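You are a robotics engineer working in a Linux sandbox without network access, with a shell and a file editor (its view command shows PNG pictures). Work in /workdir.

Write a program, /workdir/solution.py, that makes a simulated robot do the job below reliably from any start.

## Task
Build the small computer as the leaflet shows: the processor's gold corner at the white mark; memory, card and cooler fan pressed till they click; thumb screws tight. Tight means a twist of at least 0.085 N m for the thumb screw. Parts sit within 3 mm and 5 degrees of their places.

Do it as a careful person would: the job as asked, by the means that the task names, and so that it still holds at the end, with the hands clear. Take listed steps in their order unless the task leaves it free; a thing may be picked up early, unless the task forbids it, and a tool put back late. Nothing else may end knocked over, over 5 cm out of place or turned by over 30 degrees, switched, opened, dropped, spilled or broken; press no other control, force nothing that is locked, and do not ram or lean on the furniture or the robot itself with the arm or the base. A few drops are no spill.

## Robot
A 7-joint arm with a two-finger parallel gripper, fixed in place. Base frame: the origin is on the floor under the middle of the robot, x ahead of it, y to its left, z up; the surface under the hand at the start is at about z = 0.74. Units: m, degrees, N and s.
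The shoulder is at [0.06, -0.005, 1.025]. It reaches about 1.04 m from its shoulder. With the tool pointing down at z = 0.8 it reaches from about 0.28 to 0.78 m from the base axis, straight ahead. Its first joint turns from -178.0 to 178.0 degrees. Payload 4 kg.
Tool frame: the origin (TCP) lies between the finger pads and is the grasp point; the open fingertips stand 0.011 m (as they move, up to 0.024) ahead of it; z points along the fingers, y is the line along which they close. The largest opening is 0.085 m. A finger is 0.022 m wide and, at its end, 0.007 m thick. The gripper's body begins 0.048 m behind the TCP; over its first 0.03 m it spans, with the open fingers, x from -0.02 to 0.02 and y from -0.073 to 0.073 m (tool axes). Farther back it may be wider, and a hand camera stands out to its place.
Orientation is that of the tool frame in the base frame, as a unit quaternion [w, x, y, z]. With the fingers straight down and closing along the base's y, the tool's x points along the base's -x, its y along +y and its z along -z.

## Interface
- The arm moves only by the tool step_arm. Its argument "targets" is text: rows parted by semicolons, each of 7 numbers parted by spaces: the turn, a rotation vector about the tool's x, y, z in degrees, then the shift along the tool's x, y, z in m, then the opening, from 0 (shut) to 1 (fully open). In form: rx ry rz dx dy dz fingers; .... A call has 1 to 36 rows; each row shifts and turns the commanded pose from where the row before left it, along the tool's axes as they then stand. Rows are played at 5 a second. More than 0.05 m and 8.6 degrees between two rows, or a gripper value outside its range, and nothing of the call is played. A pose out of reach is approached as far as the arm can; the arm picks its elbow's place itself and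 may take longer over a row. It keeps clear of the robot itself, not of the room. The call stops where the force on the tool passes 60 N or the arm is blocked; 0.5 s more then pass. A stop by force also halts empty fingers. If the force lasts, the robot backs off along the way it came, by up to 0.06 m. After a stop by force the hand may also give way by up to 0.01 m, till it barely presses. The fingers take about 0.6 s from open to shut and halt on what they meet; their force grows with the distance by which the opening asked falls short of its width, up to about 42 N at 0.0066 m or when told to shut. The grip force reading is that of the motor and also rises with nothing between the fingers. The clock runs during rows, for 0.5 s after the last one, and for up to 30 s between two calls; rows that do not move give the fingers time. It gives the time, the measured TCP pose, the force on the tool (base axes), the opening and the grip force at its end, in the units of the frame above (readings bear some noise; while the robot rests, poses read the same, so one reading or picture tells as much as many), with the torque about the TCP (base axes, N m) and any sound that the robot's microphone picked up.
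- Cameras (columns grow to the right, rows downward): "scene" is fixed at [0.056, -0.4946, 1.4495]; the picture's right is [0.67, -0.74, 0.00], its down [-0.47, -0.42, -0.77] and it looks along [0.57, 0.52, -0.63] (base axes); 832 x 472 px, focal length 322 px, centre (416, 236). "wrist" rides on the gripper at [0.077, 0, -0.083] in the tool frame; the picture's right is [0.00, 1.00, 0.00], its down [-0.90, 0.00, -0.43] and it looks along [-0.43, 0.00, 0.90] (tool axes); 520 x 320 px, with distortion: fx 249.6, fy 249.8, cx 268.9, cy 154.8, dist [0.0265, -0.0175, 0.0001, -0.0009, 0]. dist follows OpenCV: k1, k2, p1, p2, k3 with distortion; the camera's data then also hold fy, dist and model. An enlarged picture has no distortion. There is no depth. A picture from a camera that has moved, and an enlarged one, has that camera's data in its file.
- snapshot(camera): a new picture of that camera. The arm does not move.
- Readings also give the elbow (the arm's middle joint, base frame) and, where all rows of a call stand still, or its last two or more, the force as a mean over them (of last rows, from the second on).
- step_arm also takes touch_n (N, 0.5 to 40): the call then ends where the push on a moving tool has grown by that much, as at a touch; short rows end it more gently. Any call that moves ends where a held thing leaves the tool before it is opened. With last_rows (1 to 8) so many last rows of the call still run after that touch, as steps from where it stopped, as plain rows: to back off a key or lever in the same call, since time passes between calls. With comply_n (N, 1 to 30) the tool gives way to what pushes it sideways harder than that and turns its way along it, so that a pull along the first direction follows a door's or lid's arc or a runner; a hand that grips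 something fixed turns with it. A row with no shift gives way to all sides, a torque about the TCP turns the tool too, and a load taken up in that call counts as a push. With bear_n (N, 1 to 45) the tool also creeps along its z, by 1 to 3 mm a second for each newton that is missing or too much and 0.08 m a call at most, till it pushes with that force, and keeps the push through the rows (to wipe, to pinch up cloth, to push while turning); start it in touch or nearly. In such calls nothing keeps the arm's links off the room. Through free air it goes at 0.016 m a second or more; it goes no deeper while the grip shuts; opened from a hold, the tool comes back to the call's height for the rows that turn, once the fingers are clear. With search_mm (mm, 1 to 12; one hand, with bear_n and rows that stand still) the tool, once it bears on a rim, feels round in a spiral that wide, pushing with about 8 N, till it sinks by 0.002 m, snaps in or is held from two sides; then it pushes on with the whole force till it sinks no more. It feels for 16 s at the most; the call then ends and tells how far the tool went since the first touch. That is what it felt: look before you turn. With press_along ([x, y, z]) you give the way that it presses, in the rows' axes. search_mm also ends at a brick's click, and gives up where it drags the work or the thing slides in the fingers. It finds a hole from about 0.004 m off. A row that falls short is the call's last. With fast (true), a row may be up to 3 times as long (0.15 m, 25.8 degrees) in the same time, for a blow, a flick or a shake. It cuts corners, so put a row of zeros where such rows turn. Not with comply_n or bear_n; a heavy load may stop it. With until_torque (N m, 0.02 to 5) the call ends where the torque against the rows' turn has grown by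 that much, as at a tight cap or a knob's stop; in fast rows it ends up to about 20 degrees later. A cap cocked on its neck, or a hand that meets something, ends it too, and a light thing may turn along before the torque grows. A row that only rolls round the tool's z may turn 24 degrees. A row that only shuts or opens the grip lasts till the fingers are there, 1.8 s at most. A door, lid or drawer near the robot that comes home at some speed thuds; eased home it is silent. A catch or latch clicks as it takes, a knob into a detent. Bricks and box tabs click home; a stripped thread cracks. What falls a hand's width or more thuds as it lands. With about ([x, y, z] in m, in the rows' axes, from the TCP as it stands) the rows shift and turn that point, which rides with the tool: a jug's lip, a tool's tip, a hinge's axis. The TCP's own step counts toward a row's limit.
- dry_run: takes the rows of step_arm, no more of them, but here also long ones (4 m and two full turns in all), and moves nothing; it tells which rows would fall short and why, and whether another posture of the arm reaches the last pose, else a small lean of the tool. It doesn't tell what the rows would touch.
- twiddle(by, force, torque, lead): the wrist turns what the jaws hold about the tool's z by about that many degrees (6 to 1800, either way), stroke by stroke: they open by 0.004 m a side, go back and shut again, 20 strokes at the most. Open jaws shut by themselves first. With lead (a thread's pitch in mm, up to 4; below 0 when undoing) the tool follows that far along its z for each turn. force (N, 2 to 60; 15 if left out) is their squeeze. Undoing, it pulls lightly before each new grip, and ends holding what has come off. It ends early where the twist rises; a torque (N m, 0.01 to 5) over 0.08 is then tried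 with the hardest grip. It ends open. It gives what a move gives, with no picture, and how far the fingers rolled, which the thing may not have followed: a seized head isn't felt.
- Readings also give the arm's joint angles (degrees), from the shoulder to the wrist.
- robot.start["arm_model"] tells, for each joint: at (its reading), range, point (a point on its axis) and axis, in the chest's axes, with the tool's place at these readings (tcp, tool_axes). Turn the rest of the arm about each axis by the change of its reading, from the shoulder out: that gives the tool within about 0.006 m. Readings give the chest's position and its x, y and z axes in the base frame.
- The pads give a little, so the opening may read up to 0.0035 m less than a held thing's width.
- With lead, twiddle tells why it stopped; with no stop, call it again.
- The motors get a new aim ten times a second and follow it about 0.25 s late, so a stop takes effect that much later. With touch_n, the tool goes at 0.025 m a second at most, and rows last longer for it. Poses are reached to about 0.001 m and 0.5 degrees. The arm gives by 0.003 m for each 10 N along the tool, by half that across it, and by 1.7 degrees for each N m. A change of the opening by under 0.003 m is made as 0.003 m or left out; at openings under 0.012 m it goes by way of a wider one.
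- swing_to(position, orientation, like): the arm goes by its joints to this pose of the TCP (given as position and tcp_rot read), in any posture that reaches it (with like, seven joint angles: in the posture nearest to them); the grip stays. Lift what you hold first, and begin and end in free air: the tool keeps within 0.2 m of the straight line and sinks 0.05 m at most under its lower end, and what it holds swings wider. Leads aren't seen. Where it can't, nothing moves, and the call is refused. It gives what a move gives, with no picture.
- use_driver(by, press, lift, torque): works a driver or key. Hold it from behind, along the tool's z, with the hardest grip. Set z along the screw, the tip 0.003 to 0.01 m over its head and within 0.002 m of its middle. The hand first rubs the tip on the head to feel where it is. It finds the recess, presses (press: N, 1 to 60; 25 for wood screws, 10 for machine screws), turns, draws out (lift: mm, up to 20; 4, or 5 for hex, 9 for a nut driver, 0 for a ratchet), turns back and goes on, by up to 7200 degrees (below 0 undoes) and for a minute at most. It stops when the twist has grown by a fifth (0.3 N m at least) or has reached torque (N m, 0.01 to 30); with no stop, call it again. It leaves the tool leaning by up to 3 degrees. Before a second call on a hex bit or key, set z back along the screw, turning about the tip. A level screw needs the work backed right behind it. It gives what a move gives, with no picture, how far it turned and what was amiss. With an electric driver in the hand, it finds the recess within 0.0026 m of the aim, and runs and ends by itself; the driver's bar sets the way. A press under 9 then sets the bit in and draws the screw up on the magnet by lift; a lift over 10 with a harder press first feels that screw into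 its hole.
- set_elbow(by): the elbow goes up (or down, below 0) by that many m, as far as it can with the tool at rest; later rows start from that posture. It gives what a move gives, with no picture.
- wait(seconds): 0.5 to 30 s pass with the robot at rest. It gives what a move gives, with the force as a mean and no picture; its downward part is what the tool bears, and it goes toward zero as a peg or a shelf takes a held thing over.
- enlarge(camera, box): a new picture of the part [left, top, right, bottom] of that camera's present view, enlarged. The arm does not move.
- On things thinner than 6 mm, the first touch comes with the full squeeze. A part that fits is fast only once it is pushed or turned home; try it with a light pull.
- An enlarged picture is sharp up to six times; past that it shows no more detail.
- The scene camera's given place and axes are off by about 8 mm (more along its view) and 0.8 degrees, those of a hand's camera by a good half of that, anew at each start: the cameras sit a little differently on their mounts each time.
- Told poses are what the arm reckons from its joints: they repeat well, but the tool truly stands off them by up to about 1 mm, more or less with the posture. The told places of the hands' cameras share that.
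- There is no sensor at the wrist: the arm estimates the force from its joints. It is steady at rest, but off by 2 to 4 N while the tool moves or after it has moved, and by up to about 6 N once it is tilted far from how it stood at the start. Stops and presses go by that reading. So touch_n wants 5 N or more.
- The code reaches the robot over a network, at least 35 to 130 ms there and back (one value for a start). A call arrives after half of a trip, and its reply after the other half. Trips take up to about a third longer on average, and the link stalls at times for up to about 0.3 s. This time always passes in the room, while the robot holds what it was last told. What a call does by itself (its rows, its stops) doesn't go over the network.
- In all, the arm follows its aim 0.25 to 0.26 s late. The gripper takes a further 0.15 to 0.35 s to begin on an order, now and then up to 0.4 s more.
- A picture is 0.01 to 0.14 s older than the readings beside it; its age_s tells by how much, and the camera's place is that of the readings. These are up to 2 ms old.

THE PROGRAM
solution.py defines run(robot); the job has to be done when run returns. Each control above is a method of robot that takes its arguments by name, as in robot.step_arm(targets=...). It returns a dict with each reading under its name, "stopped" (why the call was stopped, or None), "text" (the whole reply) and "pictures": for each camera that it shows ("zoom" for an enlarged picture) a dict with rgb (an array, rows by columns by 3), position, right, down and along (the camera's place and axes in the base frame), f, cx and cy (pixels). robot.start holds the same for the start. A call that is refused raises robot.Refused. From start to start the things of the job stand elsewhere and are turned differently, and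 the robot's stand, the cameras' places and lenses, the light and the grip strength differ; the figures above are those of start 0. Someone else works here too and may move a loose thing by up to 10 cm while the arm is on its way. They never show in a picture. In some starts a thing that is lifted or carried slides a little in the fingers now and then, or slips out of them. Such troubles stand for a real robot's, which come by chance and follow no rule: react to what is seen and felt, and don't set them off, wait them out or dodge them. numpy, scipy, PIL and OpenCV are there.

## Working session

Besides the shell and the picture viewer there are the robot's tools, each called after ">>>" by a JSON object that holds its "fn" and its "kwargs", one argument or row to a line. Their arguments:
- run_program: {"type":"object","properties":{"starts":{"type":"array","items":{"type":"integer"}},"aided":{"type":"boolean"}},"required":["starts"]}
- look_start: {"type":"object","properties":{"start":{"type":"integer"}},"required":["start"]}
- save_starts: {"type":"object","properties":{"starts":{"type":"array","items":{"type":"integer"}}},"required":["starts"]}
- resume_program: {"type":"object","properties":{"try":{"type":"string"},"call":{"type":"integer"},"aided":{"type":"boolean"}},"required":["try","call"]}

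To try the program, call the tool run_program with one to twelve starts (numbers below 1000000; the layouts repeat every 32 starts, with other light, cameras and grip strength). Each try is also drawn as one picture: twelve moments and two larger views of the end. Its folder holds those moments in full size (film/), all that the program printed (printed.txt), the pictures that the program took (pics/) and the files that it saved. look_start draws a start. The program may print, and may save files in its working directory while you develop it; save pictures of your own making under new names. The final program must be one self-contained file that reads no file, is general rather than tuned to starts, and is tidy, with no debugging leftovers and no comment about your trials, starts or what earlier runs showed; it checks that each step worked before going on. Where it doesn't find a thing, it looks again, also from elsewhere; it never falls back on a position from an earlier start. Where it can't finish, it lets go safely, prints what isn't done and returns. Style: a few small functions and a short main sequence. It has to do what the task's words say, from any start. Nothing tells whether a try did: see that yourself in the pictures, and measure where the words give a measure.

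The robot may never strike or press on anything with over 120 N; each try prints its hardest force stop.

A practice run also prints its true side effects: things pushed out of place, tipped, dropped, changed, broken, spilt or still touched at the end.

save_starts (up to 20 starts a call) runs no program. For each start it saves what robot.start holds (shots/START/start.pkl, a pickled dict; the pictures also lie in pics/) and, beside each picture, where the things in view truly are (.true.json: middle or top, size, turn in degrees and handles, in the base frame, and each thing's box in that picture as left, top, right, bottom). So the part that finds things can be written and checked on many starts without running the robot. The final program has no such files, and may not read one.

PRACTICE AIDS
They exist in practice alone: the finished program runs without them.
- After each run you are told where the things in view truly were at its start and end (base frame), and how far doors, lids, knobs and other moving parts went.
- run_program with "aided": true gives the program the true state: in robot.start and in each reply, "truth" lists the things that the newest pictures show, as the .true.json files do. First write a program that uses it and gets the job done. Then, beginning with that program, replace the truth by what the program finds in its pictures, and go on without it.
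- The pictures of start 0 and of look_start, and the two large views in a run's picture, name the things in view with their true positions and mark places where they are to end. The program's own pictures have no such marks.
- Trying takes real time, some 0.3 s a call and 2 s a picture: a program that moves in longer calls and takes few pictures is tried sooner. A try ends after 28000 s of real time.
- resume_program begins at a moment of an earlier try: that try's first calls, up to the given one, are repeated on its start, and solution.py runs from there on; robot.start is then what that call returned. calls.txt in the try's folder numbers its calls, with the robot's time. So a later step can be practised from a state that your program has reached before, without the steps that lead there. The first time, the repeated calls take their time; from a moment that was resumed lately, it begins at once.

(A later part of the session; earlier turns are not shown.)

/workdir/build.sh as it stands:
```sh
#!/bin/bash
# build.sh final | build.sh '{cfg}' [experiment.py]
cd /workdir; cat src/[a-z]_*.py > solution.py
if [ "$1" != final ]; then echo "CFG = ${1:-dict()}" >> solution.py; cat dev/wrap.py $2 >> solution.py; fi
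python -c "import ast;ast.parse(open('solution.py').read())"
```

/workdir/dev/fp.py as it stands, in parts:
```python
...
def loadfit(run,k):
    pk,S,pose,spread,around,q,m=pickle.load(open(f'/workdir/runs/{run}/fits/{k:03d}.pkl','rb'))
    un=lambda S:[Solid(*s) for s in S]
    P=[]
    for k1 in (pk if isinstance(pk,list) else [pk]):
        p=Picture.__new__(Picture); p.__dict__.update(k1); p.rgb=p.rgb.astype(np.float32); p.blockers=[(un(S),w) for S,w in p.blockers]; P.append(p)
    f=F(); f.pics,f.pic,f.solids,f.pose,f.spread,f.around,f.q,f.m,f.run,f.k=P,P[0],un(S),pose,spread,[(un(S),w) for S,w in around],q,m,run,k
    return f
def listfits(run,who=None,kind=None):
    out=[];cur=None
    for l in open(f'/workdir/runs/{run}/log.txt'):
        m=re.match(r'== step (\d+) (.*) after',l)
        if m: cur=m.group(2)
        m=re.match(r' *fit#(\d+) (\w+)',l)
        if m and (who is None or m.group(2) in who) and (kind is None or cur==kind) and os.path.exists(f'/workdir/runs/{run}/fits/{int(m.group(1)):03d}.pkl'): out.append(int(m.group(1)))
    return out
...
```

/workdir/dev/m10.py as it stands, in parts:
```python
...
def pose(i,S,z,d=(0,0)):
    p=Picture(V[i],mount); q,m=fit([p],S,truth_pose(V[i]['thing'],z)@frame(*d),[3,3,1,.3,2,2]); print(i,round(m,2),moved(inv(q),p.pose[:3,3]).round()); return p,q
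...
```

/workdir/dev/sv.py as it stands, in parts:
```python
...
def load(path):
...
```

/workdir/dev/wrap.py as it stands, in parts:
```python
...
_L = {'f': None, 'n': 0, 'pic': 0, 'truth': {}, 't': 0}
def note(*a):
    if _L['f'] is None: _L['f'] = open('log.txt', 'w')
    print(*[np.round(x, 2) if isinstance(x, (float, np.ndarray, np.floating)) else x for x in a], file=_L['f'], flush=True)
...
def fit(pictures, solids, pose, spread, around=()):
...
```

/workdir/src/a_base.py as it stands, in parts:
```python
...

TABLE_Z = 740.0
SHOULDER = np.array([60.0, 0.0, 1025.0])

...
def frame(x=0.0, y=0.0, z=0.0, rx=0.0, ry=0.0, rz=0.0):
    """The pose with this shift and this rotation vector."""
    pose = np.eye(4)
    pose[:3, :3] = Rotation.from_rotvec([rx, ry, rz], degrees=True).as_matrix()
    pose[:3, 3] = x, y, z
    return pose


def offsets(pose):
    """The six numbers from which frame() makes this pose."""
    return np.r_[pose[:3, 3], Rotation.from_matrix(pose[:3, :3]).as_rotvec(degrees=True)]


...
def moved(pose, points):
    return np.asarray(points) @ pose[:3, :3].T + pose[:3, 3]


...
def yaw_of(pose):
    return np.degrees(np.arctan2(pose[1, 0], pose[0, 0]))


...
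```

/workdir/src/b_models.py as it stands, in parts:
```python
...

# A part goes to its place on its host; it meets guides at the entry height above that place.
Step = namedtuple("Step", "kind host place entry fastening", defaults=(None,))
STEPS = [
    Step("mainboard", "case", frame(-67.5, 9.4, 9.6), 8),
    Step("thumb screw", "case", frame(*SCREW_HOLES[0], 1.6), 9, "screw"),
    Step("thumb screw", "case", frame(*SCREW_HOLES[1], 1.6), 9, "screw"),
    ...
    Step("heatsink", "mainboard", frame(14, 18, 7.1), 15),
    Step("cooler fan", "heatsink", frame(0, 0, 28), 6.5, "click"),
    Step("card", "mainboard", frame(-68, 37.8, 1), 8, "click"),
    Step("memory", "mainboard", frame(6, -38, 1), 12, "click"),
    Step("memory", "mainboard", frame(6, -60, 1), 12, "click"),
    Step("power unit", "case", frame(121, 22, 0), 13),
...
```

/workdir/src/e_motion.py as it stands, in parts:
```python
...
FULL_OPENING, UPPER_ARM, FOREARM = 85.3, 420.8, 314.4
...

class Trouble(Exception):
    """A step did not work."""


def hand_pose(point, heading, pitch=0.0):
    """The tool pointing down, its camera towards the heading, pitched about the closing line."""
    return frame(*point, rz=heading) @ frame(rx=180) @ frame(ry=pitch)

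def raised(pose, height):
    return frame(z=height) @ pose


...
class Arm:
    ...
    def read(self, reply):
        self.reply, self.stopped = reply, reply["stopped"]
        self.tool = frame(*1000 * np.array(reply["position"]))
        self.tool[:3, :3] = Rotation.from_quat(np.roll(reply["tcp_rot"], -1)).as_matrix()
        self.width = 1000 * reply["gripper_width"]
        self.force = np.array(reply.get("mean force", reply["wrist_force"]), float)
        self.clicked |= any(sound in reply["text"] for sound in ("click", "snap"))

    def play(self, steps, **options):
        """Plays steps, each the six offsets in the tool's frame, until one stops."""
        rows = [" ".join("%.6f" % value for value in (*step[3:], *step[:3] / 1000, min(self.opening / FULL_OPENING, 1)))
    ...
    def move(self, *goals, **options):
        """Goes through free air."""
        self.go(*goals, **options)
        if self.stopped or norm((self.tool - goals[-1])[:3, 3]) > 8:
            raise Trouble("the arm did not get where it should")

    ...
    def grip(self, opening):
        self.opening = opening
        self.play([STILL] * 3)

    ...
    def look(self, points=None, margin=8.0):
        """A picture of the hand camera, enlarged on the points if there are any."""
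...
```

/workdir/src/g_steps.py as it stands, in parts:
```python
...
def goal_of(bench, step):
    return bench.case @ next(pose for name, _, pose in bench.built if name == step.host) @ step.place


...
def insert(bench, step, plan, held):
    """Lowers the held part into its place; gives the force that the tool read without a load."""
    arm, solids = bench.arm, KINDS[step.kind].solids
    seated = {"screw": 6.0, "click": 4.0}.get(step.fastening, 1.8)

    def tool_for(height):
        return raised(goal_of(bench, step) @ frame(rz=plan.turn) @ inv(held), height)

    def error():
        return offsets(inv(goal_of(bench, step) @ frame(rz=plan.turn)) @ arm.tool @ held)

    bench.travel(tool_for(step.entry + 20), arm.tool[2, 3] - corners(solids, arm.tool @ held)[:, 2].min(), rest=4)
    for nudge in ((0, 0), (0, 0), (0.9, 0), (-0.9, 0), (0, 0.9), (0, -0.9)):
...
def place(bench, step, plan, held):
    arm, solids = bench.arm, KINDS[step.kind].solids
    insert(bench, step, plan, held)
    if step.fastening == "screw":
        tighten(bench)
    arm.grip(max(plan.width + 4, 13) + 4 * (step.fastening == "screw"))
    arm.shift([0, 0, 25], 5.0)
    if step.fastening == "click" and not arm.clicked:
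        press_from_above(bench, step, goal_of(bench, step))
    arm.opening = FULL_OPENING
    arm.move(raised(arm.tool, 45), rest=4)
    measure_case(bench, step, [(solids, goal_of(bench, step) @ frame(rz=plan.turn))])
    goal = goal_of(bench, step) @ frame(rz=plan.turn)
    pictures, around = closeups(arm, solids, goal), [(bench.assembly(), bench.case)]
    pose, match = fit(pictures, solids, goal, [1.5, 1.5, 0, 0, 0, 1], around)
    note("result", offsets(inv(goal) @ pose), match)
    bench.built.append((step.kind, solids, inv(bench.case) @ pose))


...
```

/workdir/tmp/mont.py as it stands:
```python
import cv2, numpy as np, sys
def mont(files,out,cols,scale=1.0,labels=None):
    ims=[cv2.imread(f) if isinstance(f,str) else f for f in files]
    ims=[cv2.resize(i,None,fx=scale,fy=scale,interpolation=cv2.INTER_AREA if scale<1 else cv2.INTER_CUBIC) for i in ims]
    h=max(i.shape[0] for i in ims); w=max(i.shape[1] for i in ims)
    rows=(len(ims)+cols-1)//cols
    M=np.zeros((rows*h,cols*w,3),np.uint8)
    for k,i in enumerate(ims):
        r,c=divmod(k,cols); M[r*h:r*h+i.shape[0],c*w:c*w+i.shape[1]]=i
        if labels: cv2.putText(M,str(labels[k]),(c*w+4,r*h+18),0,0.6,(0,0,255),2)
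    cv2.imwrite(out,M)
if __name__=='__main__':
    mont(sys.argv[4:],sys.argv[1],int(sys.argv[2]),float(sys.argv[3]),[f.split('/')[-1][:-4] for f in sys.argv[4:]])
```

```bash
cd /workdir; cat dev/wrap.py dev/lg.sh dev/elib.py; grep -e '^==' -e '^      p' -e '^depth' -e '^then' -e '^top' -e '^result' -e heard runs/023_start15/log.txt | cut -c1-150 | tail -75
```

```text
# ======== DEV ONLY ========
import os, sys, time, pickle, traceback, inspect as _insp, json
np.set_printoptions(suppress=True, linewidth=220, precision=2)
cv2.setNumThreads(1)
_L = {'f': None, 'n': 0, 'pic': 0, 'truth': {}, 't': 0}
def note(*a):
    if _L['f'] is None: _L['f'] = open('log.txt', 'w')
    print(*[np.round(x, 2) if isinstance(x, (float, np.ndarray, np.floating)) else x for x in a], file=_L['f'], flush=True)
_fit = fit
def fit(pictures, solids, pose, spread, around=()):
    t = time.process_time(); q, m = _fit(pictures, solids, pose, spread, around); who = _insp.stack()[1].function
    if who.startswith('<'): who = _insp.stack()[2].function
    _L['pic'] += 1
    note('   fit#%d' % _L['pic'], who, 'd', offsets(inv(pose) @ q), 'm', m, 'cpu %.1f' % (time.process_time() - t))
    if who not in ('survey', 'confirm'):
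        ims, pks = [], []; tup = lambda S: [tuple(s) for s in S]
        for p in pictures:
            l = outline(p, solids, q, around, 6); im = p.rgb[..., ::-1].astype(np.uint8).copy()
            if len(l.points):
                uv = p.pixels(moved(inv(p.pose) @ q, l.points)); g, w = edge_gaps(l, uv, 1.2)
                for u, k in zip(uv, w): cv2.circle(im, (int(u[0] * 16), int(u[1] * 16)), 13, (0, 255, 0) if k > .4 else (255, 0, 255), -1, cv2.LINE_AA, 4)
            ims.append(cv2.resize(im, (520, 320))); pk = dict(p.__dict__); pk['rgb'] = p.rgb.astype(np.uint8); pk['blockers'] = [(tup(S), w) for S, w in p.blockers]; pks.append(pk)
        os.makedirs('fits', exist_ok=True); cv2.imwrite('fits/%03d.jpg' % _L['pic'], np.hstack(ims))
        pickle.dump((pks, tup(solids), pose, spread, [(tup(S), w) for S, w in around], q, m), open('fits/%03d.pkl' % _L['pic'], 'wb'))
    return q, m
_ce = colour_errors
def colour_errors(*a):
    e = _ce(*a); note('   colour_errors', e); return e
_pg = plan_grip
def plan_grip(*a):
    t = time.process_time(); p = _pg(*a); note('   plan', pose_terms(p.hold), p[1:], 'cpu %.1f' % (time.process_time() - t)); return p
class Spy:
    def __init__(s, robot): s.robot = robot; s.start = robot.start; s.Refused = robot.Refused
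    def __getattr__(s, name):
        def call(**k):
            who = [f.function for f in _insp.stack()[1:6]]
            r = getattr(s.robot, name)(**k); _L['n'] += 1
            for t in r.get('truth') or []: _L['truth'].setdefault(_L['n'], []).append({a: b for a, b in t.items() if 'box' not in a})
            if 'heard' in r['text']: note('KEYS', list(r))
            if 'position' in r:
                _L['t'] = r.get('time', _L['t']); extra = {a: b for a, b in k.items() if a not in ('targets', 'position', 'orientation', 'like', 'press_along')}
                odd = [l for l in r['text'].split('\n') if not l.split(':')[0] in ('time', 'position', 'tcp_rot', 'wrist_force', 'moment', 'gripper_width', 'grasp_force', 'joint angles', 'elbow', 'chest position', 'chest axes')]
                note('  c%d' % _L['n'], '%.0fs' % _L['t'], name if name != 'step_arm' else '<'.join(w for w in who[1:4]), len(k.get('targets', '').split(';')), extra or '', 1000 * np.array(r['position']), 'F', r['wrist_force'], 'M', r['moment'], 'w %.1f' % (1000 * r['gripper_width']), 'g', r['grasp_force'], 'j3,7', r['joint angles'][2::4], ('STOP ' + str(r['stopped'])) if r['stopped'] else '', ' | '.join(odd)[:600])
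            return r
        return call
def _save(bench, k):
    a = bench.arm
    pickle.dump(dict(k=k, n=_L['n'], camera=a.camera, mount=a.mount, lens=a.lens, opening=a.opening,
                     bench={key: v for key, v in bench.__dict__.items() if key not in ('arm', 'built', 'lots')}, lots=[(l.name, l.pose, l.seats, bool(l.stand)) for l in bench.lots], built=[(n, p) for n, _, p in bench.built]), open('state%02d.pkl' % k, 'wb'))
_prepare, _install = prepare, install
def prepare(robot):
    if CFG.get('resume'):
        st = pickle.load(open(CFG['resume'], 'rb')); a = Arm.__new__(Arm); a.robot, a.clicked = robot, False
        a.read(robot.wait(seconds=0.5)); a.camera, a.mount, a.lens, a.opening = st['camera'], st['mount'], st['lens'], st['opening']
        bench = Bench(a, None); bench.lots = []
        for n, p, seats, stand in st['lots']: l = Lot(n); l.pose, l.seats, l.stand = p, seats, l.stand if stand else []; bench.lots.append(l)
        bench.__dict__.update(st['bench']); bench.built = [(n, CASE if n == 'case' else KINDS[n].solids, p) for n, p in st['built']]
        _L['n'] += st['n']; del STEPS[:st['k']]; _L['k'] = st['k']
    else:
        bench = _prepare(robot); _L['k'] = 0
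        note('mount', offsets(bench.arm.mount), 'case', offsets(bench.case), 'leaflet', offsets(inv(bench.case) @ bench.leaflet))
        for l in bench.lots: note('  lot', l.name, None if l.pose is None else offsets(l.pose)[[0, 1, 5]])
    if 'count' in CFG: del STEPS[CFG['count']:]
    return bench
def install(bench, step):
    if _L['k'] in CFG.get('skip', ()): _L['k'] += 1; return
    _save(bench, _L['k']); note('== step', _L['k'], step.kind, 'after call', _L['n'], 'cpu %.0f' % time.process_time()); _L['k'] += 1
    r = _install(bench, step); _save(bench, _L['k']); return r
_run = run
def run(robot):
    t = time.time(); note('keys', list(robot.start))
    try: _run(Spy(robot))
    except Exception as e:
        note(traceback.format_exc()); print('EXC', repr(e), 'step', _L.get('k'))
    note('END real %.0f cpu %.0f' % (time.time() - t, time.process_time())); pickle.dump(_L['truth'], open('truth.pkl', 'wb'))
#!/bin/bash
# short view of a log: lg.sh RUN from-step [width]
sed -e 's/mean force: \[[^]]*\] *|* *//' -e 's/joints allow a turn about the tool.s z of: \[[^]]*\]//g' -e 's/j3,7 \[[^]]*\]//' -e 's/the force on the tool changed by as much as was asked; the commanded pose now lies on the row.s line, as far along as the tool got/TOUCH/g' -e 's/| stopped in.*//' -e 's/ M \[[^]]*\]//' -e 's/ cpu [0-9.]*$//' -e "s/<install//g" -e 's/-0\. /0 /g;s/-0\.\]/0]/g' -e 's/  */ /g' runs/$1/log.txt | sed -n "/== step ${2:-0} /,\$p" | sed '/^Traceback/,/^[A-Za-z]*: /{/^[A-Za-z]*: /!d}' | grep -v -e 'go<move<' -e 'sight_pads' -e 'shift<pick 8' -e 'shift<place 7' -e ' pick 2' -e ' place 2' -e 'go<pick.*g 0.[0-9] *$' -e 'grip<place' -e 'fit.* survey' -e 'fit.* place d' | cut -c1-${3:-200}

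def shot(arm, target, size, name):
    p = arm.look(corners([box(-size, size, -size, size, 0, 1, GREY)], frame(*target)), 0)
    cv2.imwrite(name + '.png', p.rgb[..., ::-1].astype(np.uint8)); pk = dict(p.__dict__); pk['rgb'] = p.rgb.astype(np.uint8); pk['blockers'] = []
    pickle.dump(pk, open(name + '.pkl', 'wb'))
def aim(arm, target, heading, pitch, dist, up=12):
    t = hand_pose([0, 0, 0], heading, pitch); c = t @ arm.camera @ arm.mount
    return frame(*(np.array(target) - moved(c, [0, -dist * np.tan(np.radians(up)), dist]))) @ t

def views(bench, B, specs, k=0):
    arm = bench.arm; yaw = yaw_of(B); arm.opening = FULL_OPENING
    for tgt, size, vs in specs:
        for h, p in vs:
            T = moved(B, tgt); d = 150
            while True:
                tool = aim(arm, T, yaw + h, p, d)
                if clearance((85,), tool, bench.things()) > 15: break
                d += 10
            note('view', k, tgt, h, p, d)
            try: arm.move(raised(arm.tool, 40), raised(tool, 40), tool, rest=4)
            except Trouble: note('miss')
            shot(arm, T, size, 'v%02d' % k); k += 1
      p [ 0.54 -0.3   4.07] [-1.44 -1.76 24.76]
then [ 0.37  0.04  4.26  0.26 -0.12  0.06]
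depth [ 0.27  0.05  4.26  0.36 -0.08  0.06]
      p [-0.24 -0.26  4.36] [ 1.03 -0.33  3.81]
      p [-0.18 -0.34  4.36] [-0.84 -0.38  9.19]
      p [-0.13 -0.37  4.36] [-1.74 -0.69 15.74]
      p [ 0.13 -0.34  4.06] [-3.72 -0.91 22.59]
      p [ 0.08 -0.29  4.06] [-3.3  -1.1  24.18]
then [ 0.24 -0.16  4.46  0.27  0.14  0.06]
depth [-0.67  0.84  8.73 -0.02 -0.36 -0.29]
      p [0.89 0.25 8.03] [1.23 1.07 5.49]
      p [0.84 0.29 7.63] [ 0.91  1.22 10.17]
      p [0.71 0.29 5.33] [ 1.32  1.   11.23]
      p [0.84 0.27 5.13] [-0.57  0.71 18.4 ]
      p [0.81 0.23 5.03] [-0.73  0.33 23.22]
then [-0.58  0.65  5.13  0.02  0.15 -0.29]
depth [-0.41  0.58  5.13  0.11 -0.06 -0.29]
      p [0.61 0.28 5.13] [2.43 0.8  3.36]
      p [0.56 0.37 5.13] [0.85 0.74 8.71]
      p [0.74 0.4  5.13] [ 0.42  0.34 13.5 ]
      p [0.7  0.3  5.03] [-0.13  0.85 21.86]
      p [0.76 0.22 5.03] [-0.82  0.71 23.92]
then [-0.25  0.39  5.13 -0.04  0.   -0.19]
depth [-0.23 -0.65  8.7   0.08  0.3   0.18]
      p [-0.45  0.39  8.4 ] [-0.2   0.5   5.11]
      p [-0.28  0.14  7.1 ] [-1.03 -0.06 10.38]
      p [-0.15  0.11  5.1 ] [-0.57 -0.17 12.54]
      p [0.14 0.06 4.8 ] [-1.92  1.52 19.44]
      p [ 0.21 -0.02  4.6 ] [-1.98  1.37 22.5 ]
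      p [0.47 0.46 4.4 ] [-1.29  0.86 23.78]
then [-0.59  0.14  4.39  0.27  0.14  0.18]
depth [-0.55  0.11  4.5   0.42  0.07  0.07]
      p [0.18 0.53 4.49] [2.11 0.02 3.87]
      p [0.18 0.53 4.49] [0.79 1.16 9.15]
      p [0.26 0.59 4.49] [-1.45  1.14 16.23]
      p [0.45 0.53 4.4 ] [-2.14  0.78 22.48]
      p [0.4  0.58 4.4 ] [-1.54  0.58 23.92]
then [-0.56  0.05  4.39  0.17  0.09  0.07]
depth [ 1.67  1.19  6.37 -0.06 -0.6  -0.12]
      p [ 0.93 -1.58  6.17] [ 0.18 -1.5   6.53]
      p [ 0.8  -1.46  5.57] [-0.84 -3.33 11.21]
      p [ 0.4  -1.59  2.77] [-1.76 -4.26 12.31]
      p [ 0.49 -1.56  2.48] [-3.14 -4.62 19.01]
      p [ 0.33 -1.57  2.48] [-2.28 -4.84 22.61]
      p [ 0.37 -1.51  2.38] [-1.47 -5.19 25.68]
then [ 1.5   0.6   2.48  0.07 -0.04 -0.53]
top [ 0.46 -0.57 -4.92 -0.13  0.32  0.01]
      p [-0.29  0.45  4.92] [-0.14 -0.48  3.07]
      p [0.33 0.34 4.82] [-0.8  -0.77  8.06]
      p [0.7  0.16 4.52] [-0.97 -0.71 12.75]
      p [0.78 0.17 4.22] [-0.74 -0.14 19.31]
      p [1.4  0.74 2.93] [ 0.76 -0.62 25.19]
KEYS ['stopped', 'text', 'time', 'position', 'tcp_rot', 'wrist_force', 'mean force', 'moment', 'gripper_width', 'grasp_force', 'joint angles', 'elbow'
  c408 626s shift<press<press_from_above 6  [332.1 433.3 815.2] F [0.4, -0.8, 0.9] M [-0.23, 0.01, 0.23] w 0.0 g 33.5 j3,7 [-26.3, -32.7] STOP stopped
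      p [ 0.42  2.33 -1.07] [-0.94  1.18 39.44]
top [-0.61 -2.2   1.08  0.39  1.15  0.01] True
result [ 0.2  -0.39  0.    0.   -0.   -0.11] 0.83
== step 8 memory after call 414 cpu 19
depth [-0.34 -0.05  8.28 -0.21 -0.04 -0.15]
      p [0.02 0.4  8.08] [-0.27  1.12  4.43]
      p [-0.01  0.26  7.18] [-0.7   0.98  8.27]
      p [0.12 0.19 4.78] [ 0.06  1.   11.39]
      p [0.2  0.2  4.28] [-1.13  0.75 16.11]
      p [0.31 0.28 3.78] [-2.1   0.42 23.02]
then [-0.39  0.19  3.88  0.21  0.14 -0.11]
top [ 0.66 -0.07 -4.42  0.11  0.04 -0.27]
      p [0.4  0.07 4.42] [0.36 0.63 4.27]
      p [0.37 0.09 4.42] [ 0.22 -0.32  9.36]
      p [ 0.9  -0.44  3.72] [-0.91 -1.   15.69]
      p [ 0.7  -0.53  3.12] [-0.67 -1.89 21.13]
KEYS ['stopped', 'text', 'time', 'position', 'tcp_rot', 'wrist_force', 'mean force', 'moment', 'gripper_width', 'grasp_force', 'joint angles', 'elbow'
  c455 722s shift<press<press_from_above 6  [319.1 416.  815. ] F [1.0, -2.4, 23.7] M [0.14, 0.0, 0.11] w 0.0 g 32.1 j3,7 [-30.6, -37.0]  mean force: 
      p [ 0.3  -0.08 -1.28] [-1.29 -0.72 23.39]
top [-1.03 -0.06  1.18  0.11  0.04 -0.16] True
result [ 0.23 -0.97  0.    0.    0.    0.01] 0.64
```

```bash
cd /workdir; grep -e 'heard' -e 'STOP stopped' runs/023_start15/log.txt | grep -v KEYS | sed -e 's/joints allow.*\]//' | cut -c1-420 | tail -5; echo; grep -n -e '^==' -e '^depth' -e '^then' -e '^top' -e '^result' runs/023_start15/log.txt | cut -c1-100 | head -40; ls runs/023_start15; cat runs/023_start15/printed.txt | head; grep -h heard runs/0*/log.txt | grep -v KEYS | sed -e 's/.*heard/heard/' | cut -c1-60 | sort | uniq -c
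```

```text
  c402 616s shift<press_from_above<place 10 {'touch_n': 6} [334.  432.9 821.2] F [1.1, -1.0, 0.7] M [0.07, 0.0, 0.2] w 0.0 g 33.7 j3,7 [-26.7, -32.3] STOP stopped in row 5: the force on the tool changed by as much as was asked; the commanded pose now lies on the row's line, as far along as the tool got  | stopped in row 5: the force on the tool changed by as much as was asked; the commanded pose now lies on the row's
  c408 626s shift<press<press_from_above 6  [332.1 433.3 815.2] F [0.4, -0.8, 0.9] M [-0.23, 0.01, 0.23] w 0.0 g 33.5 j3,7 [-26.3, -32.7] STOP stopped in row 5: the force on the tool passed its limit at 60 N (the readings are from after the stop); the commanded pose is now the measured one mean force: [-0.96, 0.26, 38.75] |  | heard: snap | stops so far: 1, the hardest at 60 N | stopped in row 5: the force on the too
  c437 691s shift<insert<place 16 {'touch_n': 7} [319.  416.2 810.6] F [-0.2, -1.1, 1.8] M [0.03, -0.13, 0.3] w 4.8 g 39.2 j3,7 [-8.2, -109.7] STOP stopped in row 9: the force on the tool changed by as much as was asked; the commanded pose now lies on the row's line, as far along as the tool got  | stops so far: 1, the hardest at 60 N | stopped in row 9: the force on the tool changed by as much as was asked; the comm
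  c450 713s shift<press_from_above<place 10 {'touch_n': 6} [319.5 416.6 820.7] F [-0.2, -0.7, 1.1] M [0.01, -0.17, 0.11] w 0.0 g 33.6 j3,7 [-31.3, -36.2] STOP stopped in row 6: the force on the tool changed by as much as was asked; the commanded pose now lies on the row's line, as far along as the tool got  | stops so far: 1, the hardest at 60 N | stopped in row 6: the force on the tool changed by as much as was aske
  c455 722s shift<press<press_from_above 6  [319.1 416.  815. ] F [1.0, -2.4, 23.7] M [0.14, 0.0, 0.11] w 0.0 g 32.1 j3,7 [-30.6, -37.0]  mean force: [0.97, -2.5, 23.76] |  | heard: snap | stops so far: 1, the hardest at 60 N

3:== step 6 card after call 197 cpu 1
32:depth [ 0.57  0.35  1.46 -0.09 -0.23 -0.36]
44:then [ 0.29  0.72  1.26  0.06 -0.17 -0.36]
56:top [ 0.68  0.21 -1.56  0.32 -0.13  0.16]
71:top [ 3.92 -3.34  0.34  0.11 -0.04  0.16] True
76:result [ 0.38  0.63  0.   -0.    0.   -0.07] 0.55
77:== step 7 memory after call 252 cpu 5
98:depth [-0.07  0.13  9.08 -0.11 -0.14  0.13]
112:then [-0.    0.49  4.98  0.09 -0.31  0.02]
114:depth [-0.04  0.43  5.08  0.19 -0.27  0.02]
126:then [-0.04  0.32  5.08 -0.04  0.01  0.13]
138:depth [-0.55  0.94  5.73  0.21 -0.01 -0.08]
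150:then [-0.25  0.57  5.23  0.47 -0.03 -0.08]
159:depth [ 0.4   0.71  8.56 -0.06 -0.25  0.06]
173:then [ 0.37  0.04  4.26  0.26 -0.12  0.06]
175:depth [ 0.27  0.05  4.26  0.36 -0.08  0.06]
187:then [ 0.24 -0.16  4.46  0.27  0.14  0.06]
200:depth [-0.67  0.84  8.73 -0.02 -0.36 -0.29]
212:then [-0.58  0.65  5.13  0.02  0.15 -0.29]
214:depth [-0.41  0.58  5.13  0.11 -0.06 -0.29]
226:then [-0.25  0.39  5.13 -0.04  0.   -0.19]
233:depth [-0.23 -0.65  8.7   0.08  0.3   0.18]
247:then [-0.59  0.14  4.39  0.27  0.14  0.18]
249:depth [-0.55  0.11  4.5   0.42  0.07  0.07]
261:then [-0.56  0.05  4.39  0.17  0.09  0.07]
274:depth [ 1.67  1.19  6.37 -0.06 -0.6  -0.12]
288:then [ 1.5   0.6   2.48  0.07 -0.04 -0.53]
300:top [ 0.46 -0.57 -4.92 -0.13  0.32  0.01]
314:top [-0.61 -2.2   1.08  0.39  1.15  0.01] True
319:result [ 0.2  -0.39  0.    0.   -0.   -0.11] 0.83
320:== step 8 memory after call 414 cpu 19
347:depth [-0.34 -0.05  8.28 -0.21 -0.04 -0.15]
359:then [-0.39  0.19  3.88  0.21  0.14 -0.11]
367:top [ 0.66 -0.07 -4.42  0.11  0.04 -0.27]
380:top [-1.03 -0.06  1.18  0.11  0.04 -0.16] True
385:result [ 0.23 -0.97  0.    0.    0.    0.01] 0.64
calls.txt
film
film.png
fits
log.txt
pics
printed.txt
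solution.py
state06.pkl
state07.pkl
state08.pkl
state09.pkl
truth.pkl
     11 heard: snap
      1 heard: snap | stops so far: 1, the hardest at 60 N
      1 heard: snap | stops so far: 1, the hardest at 60 N | stopped
```

```bash
cd /workdir; cat dev/fp.py dev/heldtruth.py tmp/mm.py; ls dev; ls shots | head -30 | tr '\n' ' '; python - <<'E'
import pickle
t=pickle.load(open('runs/023_start15/truth.pkl','rb')); print(len(t))
k=max(t) if t else None
if k: 
    for x in t[k][:30]: print(str(x)[:260])
E
```

```text
# load saved fits
import pickle,re,glob,sys,os
exec(open('/workdir/dev/mt.py').read().replace("V=pickle.load","V=0 and pickle.load").replace("+pickle.load(open('/workdir/runs/007_start15/views.pkl','rb'))",""))
for f in ('a_base','b_models','c_vision','d_detect'): exec(open(f'/workdir/src/{f}.py').read())
np.set_printoptions(suppress=True,linewidth=200,precision=2)
class F: pass
def loadfit(run,k):
    pk,S,pose,spread,around,q,m=pickle.load(open(f'/workdir/runs/{run}/fits/{k:03d}.pkl','rb'))
    un=lambda S:[Solid(*s) for s in S]
    P=[]
    for k1 in (pk if isinstance(pk,list) else [pk]):
        p=Picture.__new__(Picture); p.__dict__.update(k1); p.rgb=p.rgb.astype(np.float32); p.blockers=[(un(S),w) for S,w in p.blockers]; P.append(p)
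    f=F(); f.pics,f.pic,f.solids,f.pose,f.spread,f.around,f.q,f.m,f.run,f.k=P,P[0],un(S),pose,spread,[(un(S),w) for S,w in around],q,m,run,k
    return f
def listfits(run,who=None,kind=None):
    out=[];cur=None
    for l in open(f'/workdir/runs/{run}/log.txt'):
        m=re.match(r'== step (\d+) (.*) after',l)
        if m: cur=m.group(2)
        m=re.match(r' *fit#(\d+) (\w+)',l)
        if m and (who is None or m.group(2) in who) and (kind is None or cur==kind) and os.path.exists(f'/workdir/runs/{run}/fits/{int(m.group(1)):03d}.pkl'): out.append(int(m.group(1)))
    return out
def rigid(A,B):
    a,b=A.mean(0),B.mean(0); U,_,Vt=np.linalg.svd((B-b).T@(A-a)); R=U@np.diag([1,1,np.linalg.det(U@Vt)])@Vt; T=np.eye(4); T[:3,:3]=R; T[:3,3]=b-R@a; return T
def tune2(text,obs,rounds=(4,3,2,1.5),dimprior=1.0):
    """obs: (pic, pose, prior sd (6), around)"""
    names=[];vals=[]
    def sub(m):
        s=m.group(1)
        if '=' in s: n,v=s.split('=')
        elif re.match(r'^-?[\d.]+$',s): n,v='_%d'%len(names),s
        else: return 'P[%d]'%names.index(s)
        names.append(n); vals.append(float(v)); return 'P[%d]'%(len(names)-1)
    expr=re.sub(r'\{([^}]*)\}',sub,text); code=compile('('+expr+')','m','eval'); vals=np.array(vals); n=len(vals)
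    build=lambda P: eval(code,dict(globals(),P=P))
    cat=lambda S:(np.concatenate([s.starts for s in S]),np.concatenate([s.ends for s in S]))
    S=build(vals); W=np.array([offsets(inv(q)@fit([p],S,q,np.array(sd)*np.where(np.array(sd)>.6,1.5,0),ar)[0]) for p,q,sd,ar in obs]); v0=vals.copy()
    for reach in rounds:
      S=build(vals); L=[outline2(p,S,q@frame(*w),ar,4) for (p,q,sd,ar),w in zip(obs,W)]
      for it in range(4):
        a,b=cat(build(vals)); D=[]
        for k in range(n):
            u=vals.copy(); u[k]+=.01; a2,b2=cat(build(u)); D.append(((a2-a)/.01,(b2-b)/.01))
        N=n+6*len(obs); H=np.zeros((N,N)); g=np.zeros(N); H[:n,:n]+=np.eye(n)/dimprior**2; g[:n]-=(vals-v0)/dimprior**2; ms=[]
        for i,(l,e,s) in enumerate(L):
            pts=a[e]+(b-a)[e]*s[:,None]; view=inv(l.picture.pose)@obs[i][1]
            pr=lambda w,pts=pts: l.picture.pixels(moved(view@frame(*w),pts))
            uv=pr(W[i]); gap,wt=edge_gaps(l,uv,reach); J=np.zeros((len(e),N)); ms.append(wt.mean()); sl=slice(n+6*i,n+6*i+6)
            J[:,sl]=np.einsum('nij,ni->nj',rates(pr,W[i]),l.across)
            for k,(da,db) in enumerate(D): J[:,k]=((pr(W[i],pts+.01*(da[e]+(db-da)[e]*s[:,None]))-uv)/.01*l.across).sum(1)
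            wt=wt*min(1,30/len(wt)); H+=J.T@(J*wt[:,None]); g+=J.T@(gap*wt)
            sd=np.maximum(obs[i][2],1e-3); H[sl,sl]+=np.diag(1/sd**2); g[sl]-=W[i]/sd**2
        d=np.linalg.solve(H,g); vals=vals+d[:n]; W=W+d[n:].reshape(-1,6)
    sd=np.sqrt(np.diag(np.linalg.inv(H)))[:n]
    print(re.sub(r'P\[(\d+)\]',lambda m:'%.2f%s'%(vals[int(m.group(1))],'?' if sd[int(m.group(1))]>.25 else ''),expr)); print('match',np.round(ms,2)); print('mean',W.mean(0),'sd',W.std(0))
    return build(vals),[o[1]@frame(*w) for o,w in zip(obs,W)]
def loadpic(path):
    pk=pickle.load(open(path,'rb')); p=Picture.__new__(Picture); p.__dict__.update(pk); p.rgb=p.rgb.astype(np.float32); return p
# where the held part truly is in the tool frame, call by call
import pickle,re,sys,numpy as np
np.set_printoptions(suppress=True,precision=1,linewidth=200)
NAMES={'mainboard':'small mainboard','power unit':'slim power unit','memory':'blue memory module','thumb screw':'thumb screw','cooler fan':'cooler fan','processor':'new processor','cage':'twin drive cage','drive':'small hard drive','card':'network card','heatsink':'small heatsink','case fan':'white case fan'}
run=sys.argv[1]; T=pickle.load(open(f'/workdir/runs/{run}/truth.pkl','rb')); cur=None; out=[]
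for l in open(f'/workdir/runs/{run}/log.txt'):
    m=re.match(r'== step (\d+) (.*) after',l)
    if m:
        if out: print(cur,*out)
        cur=m.group(2); out=[]
    m=re.match(r' *c(\d+) \S+ (\S+) .*?\[([-\d. ]+)\] F.* w ([\d.]+) g ([\d.]+)',l)
    if m and cur and float(m.group(5))>10 and 'press' not in m.group(2) and 'align' not in m.group(2):
        p=np.array(m.group(3).split(),float); c=[t for t in T.get(int(m.group(1)),[]) if t['name']==NAMES[cur]]
        if c:
            t=min(c,key=lambda t:np.linalg.norm(1000*np.array(t['centre'])-p)); d=1000*np.array(t['centre'])-p; a=np.radians(t['yaw'])
            out.append('(%.0f %.0f %.0f t%d)'%(d[0]*np.cos(a)+d[1]*np.sin(a),-d[0]*np.sin(a)+d[1]*np.cos(a),d[2],t['tilt']))
print(cur,*out)
import sys; sys.path.insert(0,'/workdir/tmp')
from mont import *
def fit(im,w,h):
    if isinstance(im,int): im=cv2.imread(f'/workdir/tmp/v{im:02d}.png')
    if isinstance(im,str): im=cv2.imread(im)
    s=min(w/im.shape[1],h/im.shape[0]); return cv2.resize(im,None,fx=s,fy=s,interpolation=cv2.INTER_AREA if s<1 else cv2.INTER_CUBIC)
def M(ids,out='/workdir/tmp/m.png',w=640,h=400,c=3,labels=None): mont([fit(i,w,h) for i in ids],out,c,1.0,labels or [i if isinstance(i,int) else (i.split('/')[-1][:-4] if isinstance(i,str) else k) for k,i in enumerate(ids)])
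__pycache__
ba1.py
e1.py
e2.py
e3.py
e4.py
e5.py
elib.py
fp.py
heldtruth.py
lg.sh
m1.py
m10.py
m2.py
m3.py
m4.py
m5.py
m6.py
m7.py
m8.py
m9.py
mt.py
sv.py
wrap.py
xl.py
0 1 10 11 12 13 14 15 16 17 18 19 2 3 4 5 6 7 8 9 266
{'name': 'small mainboard', 'centre': [0.357, 0.462, 0.77], 'size': [0.17, 0.17, 0.028], 'yaw': -45.0, 'tilt': 0, 'foot_top_z': [0.756, 0.784]}
{'name': 'new processor', 'centre': [0.379, 0.466, 0.763], 'size': [0.038, 0.038, 0.004], 'yaw': -45.0, 'tilt': 0, 'foot_top_z': [0.761, 0.765]}
{'name': 'small heatsink', 'centre': [0.379, 0.465, 0.782], 'size': [0.082, 0.054, 0.034], 'yaw': 135.0, 'tilt': 0, 'foot_top_z': [0.765, 0.799]}
{'name': 'slim power unit', 'centre': [0.549, 0.271, 0.761], 'size': [0.056, 0.14, 0.042], 'yaw': 132.0, 'tilt': 0, 'foot_top_z': [0.74, 0.782]}
{'name': 'twin drive cage', 'centre': [0.61, 0.207, 0.763], 'size': [0.042, 0.141, 0.046], 'yaw': 150.0, 'tilt': 0, 'foot_top_z': [0.74, 0.786]}
{'name': 'small hard drive', 'centre': [0.685, 0.156, 0.78], 'size': [0.01, 0.1, 0.07], 'yaw': -25.0, 'tilt': 0, 'foot_top_z': [0.745, 0.815]}
{'name': 'small hard drive', 'centre': [0.715, 0.142, 0.78], 'size': [0.01, 0.1, 0.07], 'yaw': -25.0, 'tilt': 0, 'foot_top_z': [0.745, 0.815]}
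{'name': 'white case fan', 'centre': [0.618, 0.066, 0.77], 'size': [0.06, 0.015, 0.06], 'yaw': -108.0, 'tilt': 0, 'foot_top_z': [0.74, 0.8]}
{'name': 'thumb screw', 'centre': [0.205, 0.294, 0.763], 'size': [0.014, 0.014, 0.03], 'yaw': -44.0, 'tilt': 0, 'foot_top_z': [0.748, 0.778]}
{'name': 'thumb screw', 'centre': [0.235, 0.265, 0.763], 'size': [0.014, 0.014, 0.03], 'yaw': -44.0, 'tilt': 0, 'foot_top_z': [0.748, 0.778]}
{'name': 'thumb screw', 'centre': [0.265, 0.236, 0.763], 'size': [0.014, 0.014, 0.03], 'yaw': -44.0, 'tilt': 0, 'foot_top_z': [0.748, 0.778]}
{'name': 'cooler fan', 'centre': [0.379, 0.465, 0.801], 'size': [0.05, 0.05, 0.015], 'yaw': -135.0, 'tilt': 0, 'foot_top_z': [0.794, 0.809]}
{'name': 'blue memory module', 'centre': [0.334, 0.431, 0.775], 'size': [0.133, 0.005, 0.031], 'yaw': -45.0, 'tilt': 0, 'foot_top_z': [0.76, 0.791]}
{'name': 'blue memory module', 'centre': [0.318, 0.415, 0.775], 'size': [0.133, 0.005, 0.031], 'yaw': -45.0, 'tilt': 2, 'foot_top_z': [0.76, 0.791]}
{'name': 'network card', 'centre': [0.34, 0.533, 0.784], 'size': [0.014, 0.088, 0.048], 'yaw': -45.0, 'tilt': 0, 'foot_top_z': [0.76, 0.808]}
{'name': 'small computer case', 'centre': [0.398, 0.407, 0.775], 'size': [0.316, 0.198, 0.07], 'yaw': -45.0, 'tilt': 0, 'foot_top_z': [0.74, 0.81]}
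```

```bash
cd /workdir; python - <<'E'
import pickle,glob,numpy as np
exec(open('src/a_base.py').read())
np.set_printoptions(suppress=True,precision=2,linewidth=200)
for f in ['runs/018_start15/state00.pkl','runs/018_start15/state03.pkl','runs/018_start15/state05.pkl','runs/018_start15/state06.pkl','runs/023_start15/state07.pkl','runs/023_start15/state09.pkl']+sorted(glob.glob('runs/018_start[15]/state0[06].pkl')):
    s=pickle.load(open(f,'rb')); print(f,offsets(s['bench']['case']), [(n,offsets(p)[:3]) for n,p in s['built'][1:2]], 'mount',offsets(s['mount']))
E
sed -n '/== step 8/,$p' runs/023_start15/log.txt | grep -e fit# -e plan -e felt | cut -c1-140
```

```text
runs/018_start15/state00.pkl [397.72 407.95 748.32   0.     0.   -45.06] [] mount [ 0.66  3.42 -2.02  0.3   0.01  0.44]
runs/018_start15/state03.pkl [397.85 407.76 747.85  -0.    -0.   -45.15] [('mainboard', array([-68.33,   8.44,   9.6 ]))] mount [ 0.66  3.42 -2.02  0.3   0.01  0.44]
runs/018_start15/state05.pkl [398.41 407.95 749.08   0.     0.   -45.18] [('mainboard', array([-68.33,   8.44,   9.6 ]))] mount [ 0.66  3.42 -2.02  0.3   0.01  0.44]
runs/018_start15/state06.pkl [398.03 408.28 748.65   0.     0.   -45.25] [('mainboard', array([-68.33,   8.44,   9.6 ]))] mount [ 0.66  3.42 -2.02  0.3   0.01  0.44]
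runs/023_start15/state07.pkl [398.3  407.43 748.6    0.     0.   -45.32] [('mainboard', array([-68.33,   8.44,   9.6 ]))] mount [ 0.66  3.42 -2.02  0.3   0.01  0.44]
runs/023_start15/state09.pkl [398.71 408.28 749.23  -0.     0.   -45.3 ] [('mainboard', array([-68.33,   8.44,   9.6 ]))] mount [ 0.66  3.42 -2.02  0.3   0.01  0.44]
runs/018_start5/state00.pkl [468.35 337.22 747.11   0.     0.   -44.91] [] mount [-0.07  3.9  -8.09  0.11 -0.38 -0.17]
runs/018_start5/state06.pkl [467.27 336.82 748.63   0.     0.   -45.08] [('mainboard', array([-67.22,   9.64,   9.6 ]))] mount [-0.07  3.9  -8.09  0.11 -0.38 -0.17]
   fit#32 inspect d [ 0.15 -0.51 -0.    0.   -0.    0.15] m 0.9 cpu 0.2
   fit#33 inspect d [-0.18  0.71  0.    0.    0.    0.04] m 0.34 cpu 0.2
   plan [ 0.    0.   41.95 -0.    0.   -0.    0.  ] (5, 17, 0) cpu 20.7
   fit#34 approach d [ 0.07  0.12 -0.32  0.    0.   -0.01] m 0.91 cpu 0.1
felt [ 0.28 -0.11  0.13 -0.1   0.05  0.17]
   fit#35 measure_held d [ 0.05 -0.08 -0.   -0.   -0.   -0.  ] m 0.55 cpu 0.3
   fit#36 measure_held d [ 0.12 -0.05 -0.72 -0.    0.02 -0.  ] m 0.58 cpu 0.3
   fit#37 measure_case d [ 0.55  0.42  0.98 -0.   -0.    0.  ] m 0.58 cpu 0.6
   fit#38 measure_case d [-0.49 -0.5  -0.67 -0.    0.   -0.07] m 0.6 cpu 0.6
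   fit#39 place d [ 0.23 -0.97  0.    0.    0.    0.01] m 0.64 cpu 0.5
```

```bash
cd /workdir; awk '/== step 7/{f=1} f' runs/023_start15/log.txt | grep -B1 -e '^then' -e '^top' -e '^depth' -e 'measure_case'| grep -v -e '^--' -e measure_held | sed -e 's/ M \[.*//' -e 's/{.touch_n.: .}//' | cut -c1-110 | head -70; grep -h 'fit.*measure_case' runs/018_start{1,5,15}/log.txt | awk '{print $6}' | tr '\n' ' '
```

```text
   fit#14 measure_case d [-0.24  0.75  0.84 -0.    0.    0.07] m 0.66 cpu 0.6
  c269 425s shift<insert<place 16  [333.9 431.7 814.2] F [0.5, 0.1, 2.4]
depth [-0.07  0.13  9.08 -0.11 -0.14  0.13]
  c276 436s shift<press<insert 6  [334.  431.9 810.1] F [3.2, 1.9, 1.9]
then [-0.    0.49  4.98  0.09 -0.31  0.02]
  c277 438s shift<insert<place 9  [333.9 431.8 810.2] F [2.2, 0.9, 0.2]
depth [-0.04  0.43  5.08  0.19 -0.27  0.02]
  c283 447s shift<press<insert 6  [334.1 431.7 810.2] F [1.6, 2.9, -0.3]
then [-0.04  0.32  5.08 -0.04  0.01  0.13]
   fit#17 measure_case d [ 0.14  0.7   0.36 -0.    0.    0.1 ] m 0.58 cpu 0.6
  c295 461s shift<insert<place 16  [334.7 432.6 811.2] F [2.5, -0.5, 1.6]
depth [-0.55  0.94  5.73  0.21 -0.01 -0.08]
  c301 471s shift<press<insert 6  [334.5 432.  810.7] F [3.3, 2.3, 1.2]
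then [-0.25  0.57  5.23  0.47 -0.03 -0.08]
   fit#20 measure_case d [-0.55  0.03  0.27 -0.    0.   -0.03] m 0.58 cpu 0.6
  c310 482s shift<insert<place 16  [334.9 432.5 814.3] F [-0.1, 0.6, 2.1]
depth [ 0.4   0.71  8.56 -0.06 -0.25  0.06]
  c317 493s shift<press<insert 6  [334.3 431.8 810. ] F [1.0, 1.2, 2.1]
then [ 0.37  0.04  4.26  0.26 -0.12  0.06]
  c318 495s shift<insert<place 8  [334.2 431.8 810. ] F [0.5, 0.7, -0.2]
depth [ 0.27  0.05  4.26  0.36 -0.08  0.06]
  c324 504s shift<press<insert 6  [334.2 431.6 810.2] F [1.0, 2.3, 0.5]
then [ 0.24 -0.16  4.46  0.27  0.14  0.06]
   fit#23 measure_case d [ 0.68 -0.25 -0.47 -0.    0.   -0.12] m 0.6 cpu 0.6
  c337 520s shift<insert<place 16  [334.5 432.8 814. ] F [0.5, -1.1, 2.9]
depth [-0.67  0.84  8.73 -0.02 -0.36 -0.29]
  c343 530s shift<press<insert 6  [334.7 432.3 810.4] F [2.9, 1.6, 1.6]
then [-0.58  0.65  5.13  0.02  0.15 -0.29]
  c344 531s shift<insert<place 9  [334.6 432.2 810.4] F [2.1, 0.6, -0.4]
depth [-0.41  0.58  5.13  0.11 -0.06 -0.29]
  c350 541s shift<press<insert 6  [334.7 432.  810.4] F [1.9, 2.6, 0.6]
then [-0.25  0.39  5.13 -0.04  0.   -0.19]
   fit#26 measure_case d [-0.23 -0.08  0.23 -0.    0.   -0.01] m 0.59 cpu 0.6
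  c357 549s shift<insert<place 16  [333.9 431.2 814.2] F [-0.8, 0.1, 2.4]
depth [-0.23 -0.65  8.7   0.08  0.3   0.18]
  c364 560s shift<press<insert 6  [334.  432.  809.9] F [2.2, 2.1, 3.0]
then [-0.59  0.14  4.39  0.27  0.14  0.18]
  c365 562s shift<insert<place 8  [333.9 431.9 810. ] F [1.2, 1.3, 1.0]
depth [-0.55  0.11  4.5   0.42  0.07  0.07]
  c371 572s shift<press<insert 6  [334.  432.  809.9] F [2.2, 2.3, 0.4]
then [-0.56  0.05  4.39  0.17  0.09  0.07]
   fit#29 measure_case d [-0.4   0.19  0.07 -0.    0.    0.05] m 0.6 cpu 0.6
  c384 587s shift<insert<place 16  [336.4 431.6 813.5] F [1.4, -0.1, 2.1]
depth [ 1.67  1.19  6.37 -0.06 -0.6  -0.12]
  c391 599s shift<press<insert 6  [336.1 430.9 809.6] F [3.2, -1.9, 2.1]
then [ 1.5   0.6   2.48  0.07 -0.04 -0.53]
  c402 616s shift<press_from_above<place 10  [334.  432.9 821.2] F [1.1, -1.0, 0.7]
top [ 0.46 -0.57 -4.92 -0.13  0.32  0.01]
      p [ 0.42  2.33 -1.07] [-0.94  1.18 39.44]
top [-0.61 -2.2   1.08  0.39  1.15  0.01] True
  c410 630s go<move<place 6  [332.1 433.2 885.6] F [0.4, 0.5, -1.4]
   fit#30 measure_case d [ 0.22 -0.37 -0.97 -0.    0.    0.03] m 0.59 cpu 0.6
   fit#37 measure_case d [ 0.55  0.42  0.98 -0.   -0.    0.  ] m 0.58 cpu 0.6
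  c437 691s shift<insert<place 16  [319.  416.2 810.6] F [-0.2, -1.1, 1.8]
depth [-0.34 -0.05  8.28 -0.21 -0.04 -0.15]
  c443 700s shift<press<insert 6  [319.  416.1 806.2] F [0.9, 2.6, 2.7]
then [-0.39  0.19  3.88  0.21  0.14 -0.11]
  c450 713s shift<press_from_above<place 10  [319.5 416.6 820.7] F [-0.2, -0.7, 1.1]
top [ 0.66 -0.07 -4.42  0.11  0.04 -0.27]
  c456 723s shift<press<press_from_above 6  [318.3 415.4 815.1] F [0.8, -1.0, 1.2]
top [-1.03 -0.06  1.18  0.11  0.04 -0.16] True
  c458 727s go<move<place 6  [318.5 415.2 885.6] F [1.8, -0.6, -0.3]
   fit#38 measure_case d [-0.49 -0.5  -0.67 -0.    0.   -0.07] m 0.6 cpu 0.6
-0.74 1.51 0.04 -0.09 -0.29 -0.18 0.09 -1. 0.51 0.04 -0.22 0.14 -0.16 -0.12 0.02 -0.18 -0.03 -0.04 0.23 0.11 0.16 0.04 -0.63 0.42 0.43 -0.38 0.76 -0.01 -0.07 -0.27 0.77 -0.29 grep: runs/018_start1/log.txt: No such file or directory
```

```bash
cd /workdir; cat > tmp/z1.py <<'E'
exec(open('/workdir/dev/fp.py').read())
for run in ('018_start15','018_start5','023_start15','015_start1'):
    A=[];B=[]
    for k in listfits(run,('measure_case',)):
        f=loadfit(run,k)
        if len(f.solids)<40 or f.spread[0]<1.5: continue
        p0=f.pose.copy(); p0[2,3]=748
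        q,m=fit(f.pics,f.solids,p0,[2.5,2.5,0,0,0,0.4])
        A.append(np.r_[moved(f.q,[-30,0,0]),yaw_of(f.q),f.m]); B.append(np.r_[moved(q,[-30,0,0]),yaw_of(q),m])
    A,B=np.array(A),np.array(B); print(run,len(A)); print(' free ',A.mean(0),A.std(0)); print(' fixed',B.mean(0),B.std(0))
E
python tmp/z1.py 2>&1 | tail -20
```

```text
018_start15 16
 free  [377.3  429.27 749.01 -45.21   0.66] [0.44 0.31 0.59 0.1  0.06]
 fixed [377.17 429.1  748.   -45.19   0.58] [0.43 0.38 0.   0.09 0.08]
018_start5 16
 free  [446.43 358.61 748.52 -45.08   0.66] [0.34 0.45 0.38 0.07 0.09]
 fixed [446.34 358.51 748.   -45.07   0.63] [0.35 0.37 0.   0.09 0.08]
023_start15 11
 free  [377.71 429.61 749.5  -45.24   0.6 ] [0.36 0.38 0.44 0.07 0.02]
 fixed [377.54 429.5  748.   -45.19   0.51] [0.37 0.56 0.   0.1  0.06]
015_start1 26
 free  [375.98 428.49 748.61 -45.05   0.69] [0.34 0.48 0.31 0.11 0.05]
 fixed [375.92 428.47 748.   -45.05   0.64] [0.35 0.42 0.   0.1  0.05]
```

```bash
cd /workdir; python - <<'E'
import re
def sub(f,a,b,n=1):
    s=open(f).read(); assert s.count(a)>=1,(f,a); open(f,'w').write(s.replace(a,b) if n==0 else s.replace(a,b,n))
sub('src/a_base.py','TABLE_Z = 740.0\n','TABLE_Z, FLOOR_Z = 740.0, 748.0\n')
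m='src/b_models.py'
sub(m,'''# A part goes to its place on its host; it meets guides at the entry height above that place.
Step = namedtuple("Step", "kind host place entry fastening", defaults=(None,))''','''# A part goes to its place on its host. It meets guides at the entry height above that place,
# and below the seated height it is in them and only waits for its fastening.
Step = namedtuple("Step", "kind host place entry seated fastening", defaults=(1.8, None))''')
sub(m,'9, "screw")','9, 6, "screw")',0)
sub(m,'6.5, "click")','6.5, 4, "click")')
sub(m,'frame(-68, 37.8, 1), 8, "click")','frame(-68, 37.8, 2.2), 7, 3.6, "click")')
sub(m,'frame(6, -38, 1), 12, "click")','frame(6, -38, 2.2), 11, 6.8, "click")')
sub(m,'frame(6, -60, 1), 12, "click")','frame(6, -60, 2.2), 11, 6.8, "click")')
g='src/g_steps.py'
sub(g,'''    return bench.case @ next(pose for name, _, pose in bench.built if name == step.host) @ step.place
''','''    host = next(pose for name, _, pose in bench.built if name == step.host)
    return raised(bench.case, FLOOR_Z - bench.case[2, 3]) @ host @ step.place
''')
sub(g,'''    seated = {"screw": 6.0, "click": 4.0}.get(step.fastening, 1.8)
''','''    seated = step.seated
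''')
sub(g,'''    goal = goal_of(bench, step) @ frame(rz=plan.turn)
    pictures, around''','''    goal = raised(goal_of(bench, step), bench.case[2, 3] - FLOOR_Z) @ frame(rz=plan.turn)
    pictures, around''')
e='src/e_motion.py'
sub(e,'''class Trouble(Exception):
    """A step did not work."""
''','''class Trouble(Exception):
    """A step did not work."""


class Slipped(Trouble):
    """The part has left the fingers."""
''')
sub(e,'''        self.clicked |= any(sound in reply["text"] for sound in ("click", "snap"))
''','''        self.clicked |= any(sound in reply["text"] for sound in ("click", "snap"))
        if self.stopped and "left the tool" in self.stopped:
            raise Slipped("it slipped out of the fingers")
''')
E
cat > dev/e6.py <<'E'
# statistics of slips: on a drop record, skip the step and what depends on it
_inst6 = install
_lost = set()
def install(bench, step):
    if step.host in _lost or (step.kind == 'thumb screw' and (('mainboard' in _lost and _L['k'] < 3) or ('cage' in _lost and _L['k'] > 3))):
        _lost.add(step.kind); _L['k'] += 1; return
    try: _inst6(bench, step)
    except Trouble as t:
        arm = bench.arm; note('LOST', step.kind, repr(t), 'call', _L['n']); print('LOST', _L['k'] - 1, step.kind, t)
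        if step.kind != 'thumb screw': _lost.add(step.kind)
        if not isinstance(t, Slipped):
            note(traceback.format_exc())
            if arm.reply['grasp_force'] > 10 and arm.width > 0.5: raise
        arm.read(arm.robot.wait(seconds=1)); arm.grip(FULL_OPENING if isinstance(t, Slipped) else max(arm.width, 13)); arm.move(raised(arm.tool, 60)); arm.look(); arm.grip(FULL_OPENING)
E
./build.sh 'dict()' dev/e6.py
free -m | head -2
```

```text
               total        used        free      shared  buff/cache   available
Mem:            3984         336        3495          13         378        3648
```

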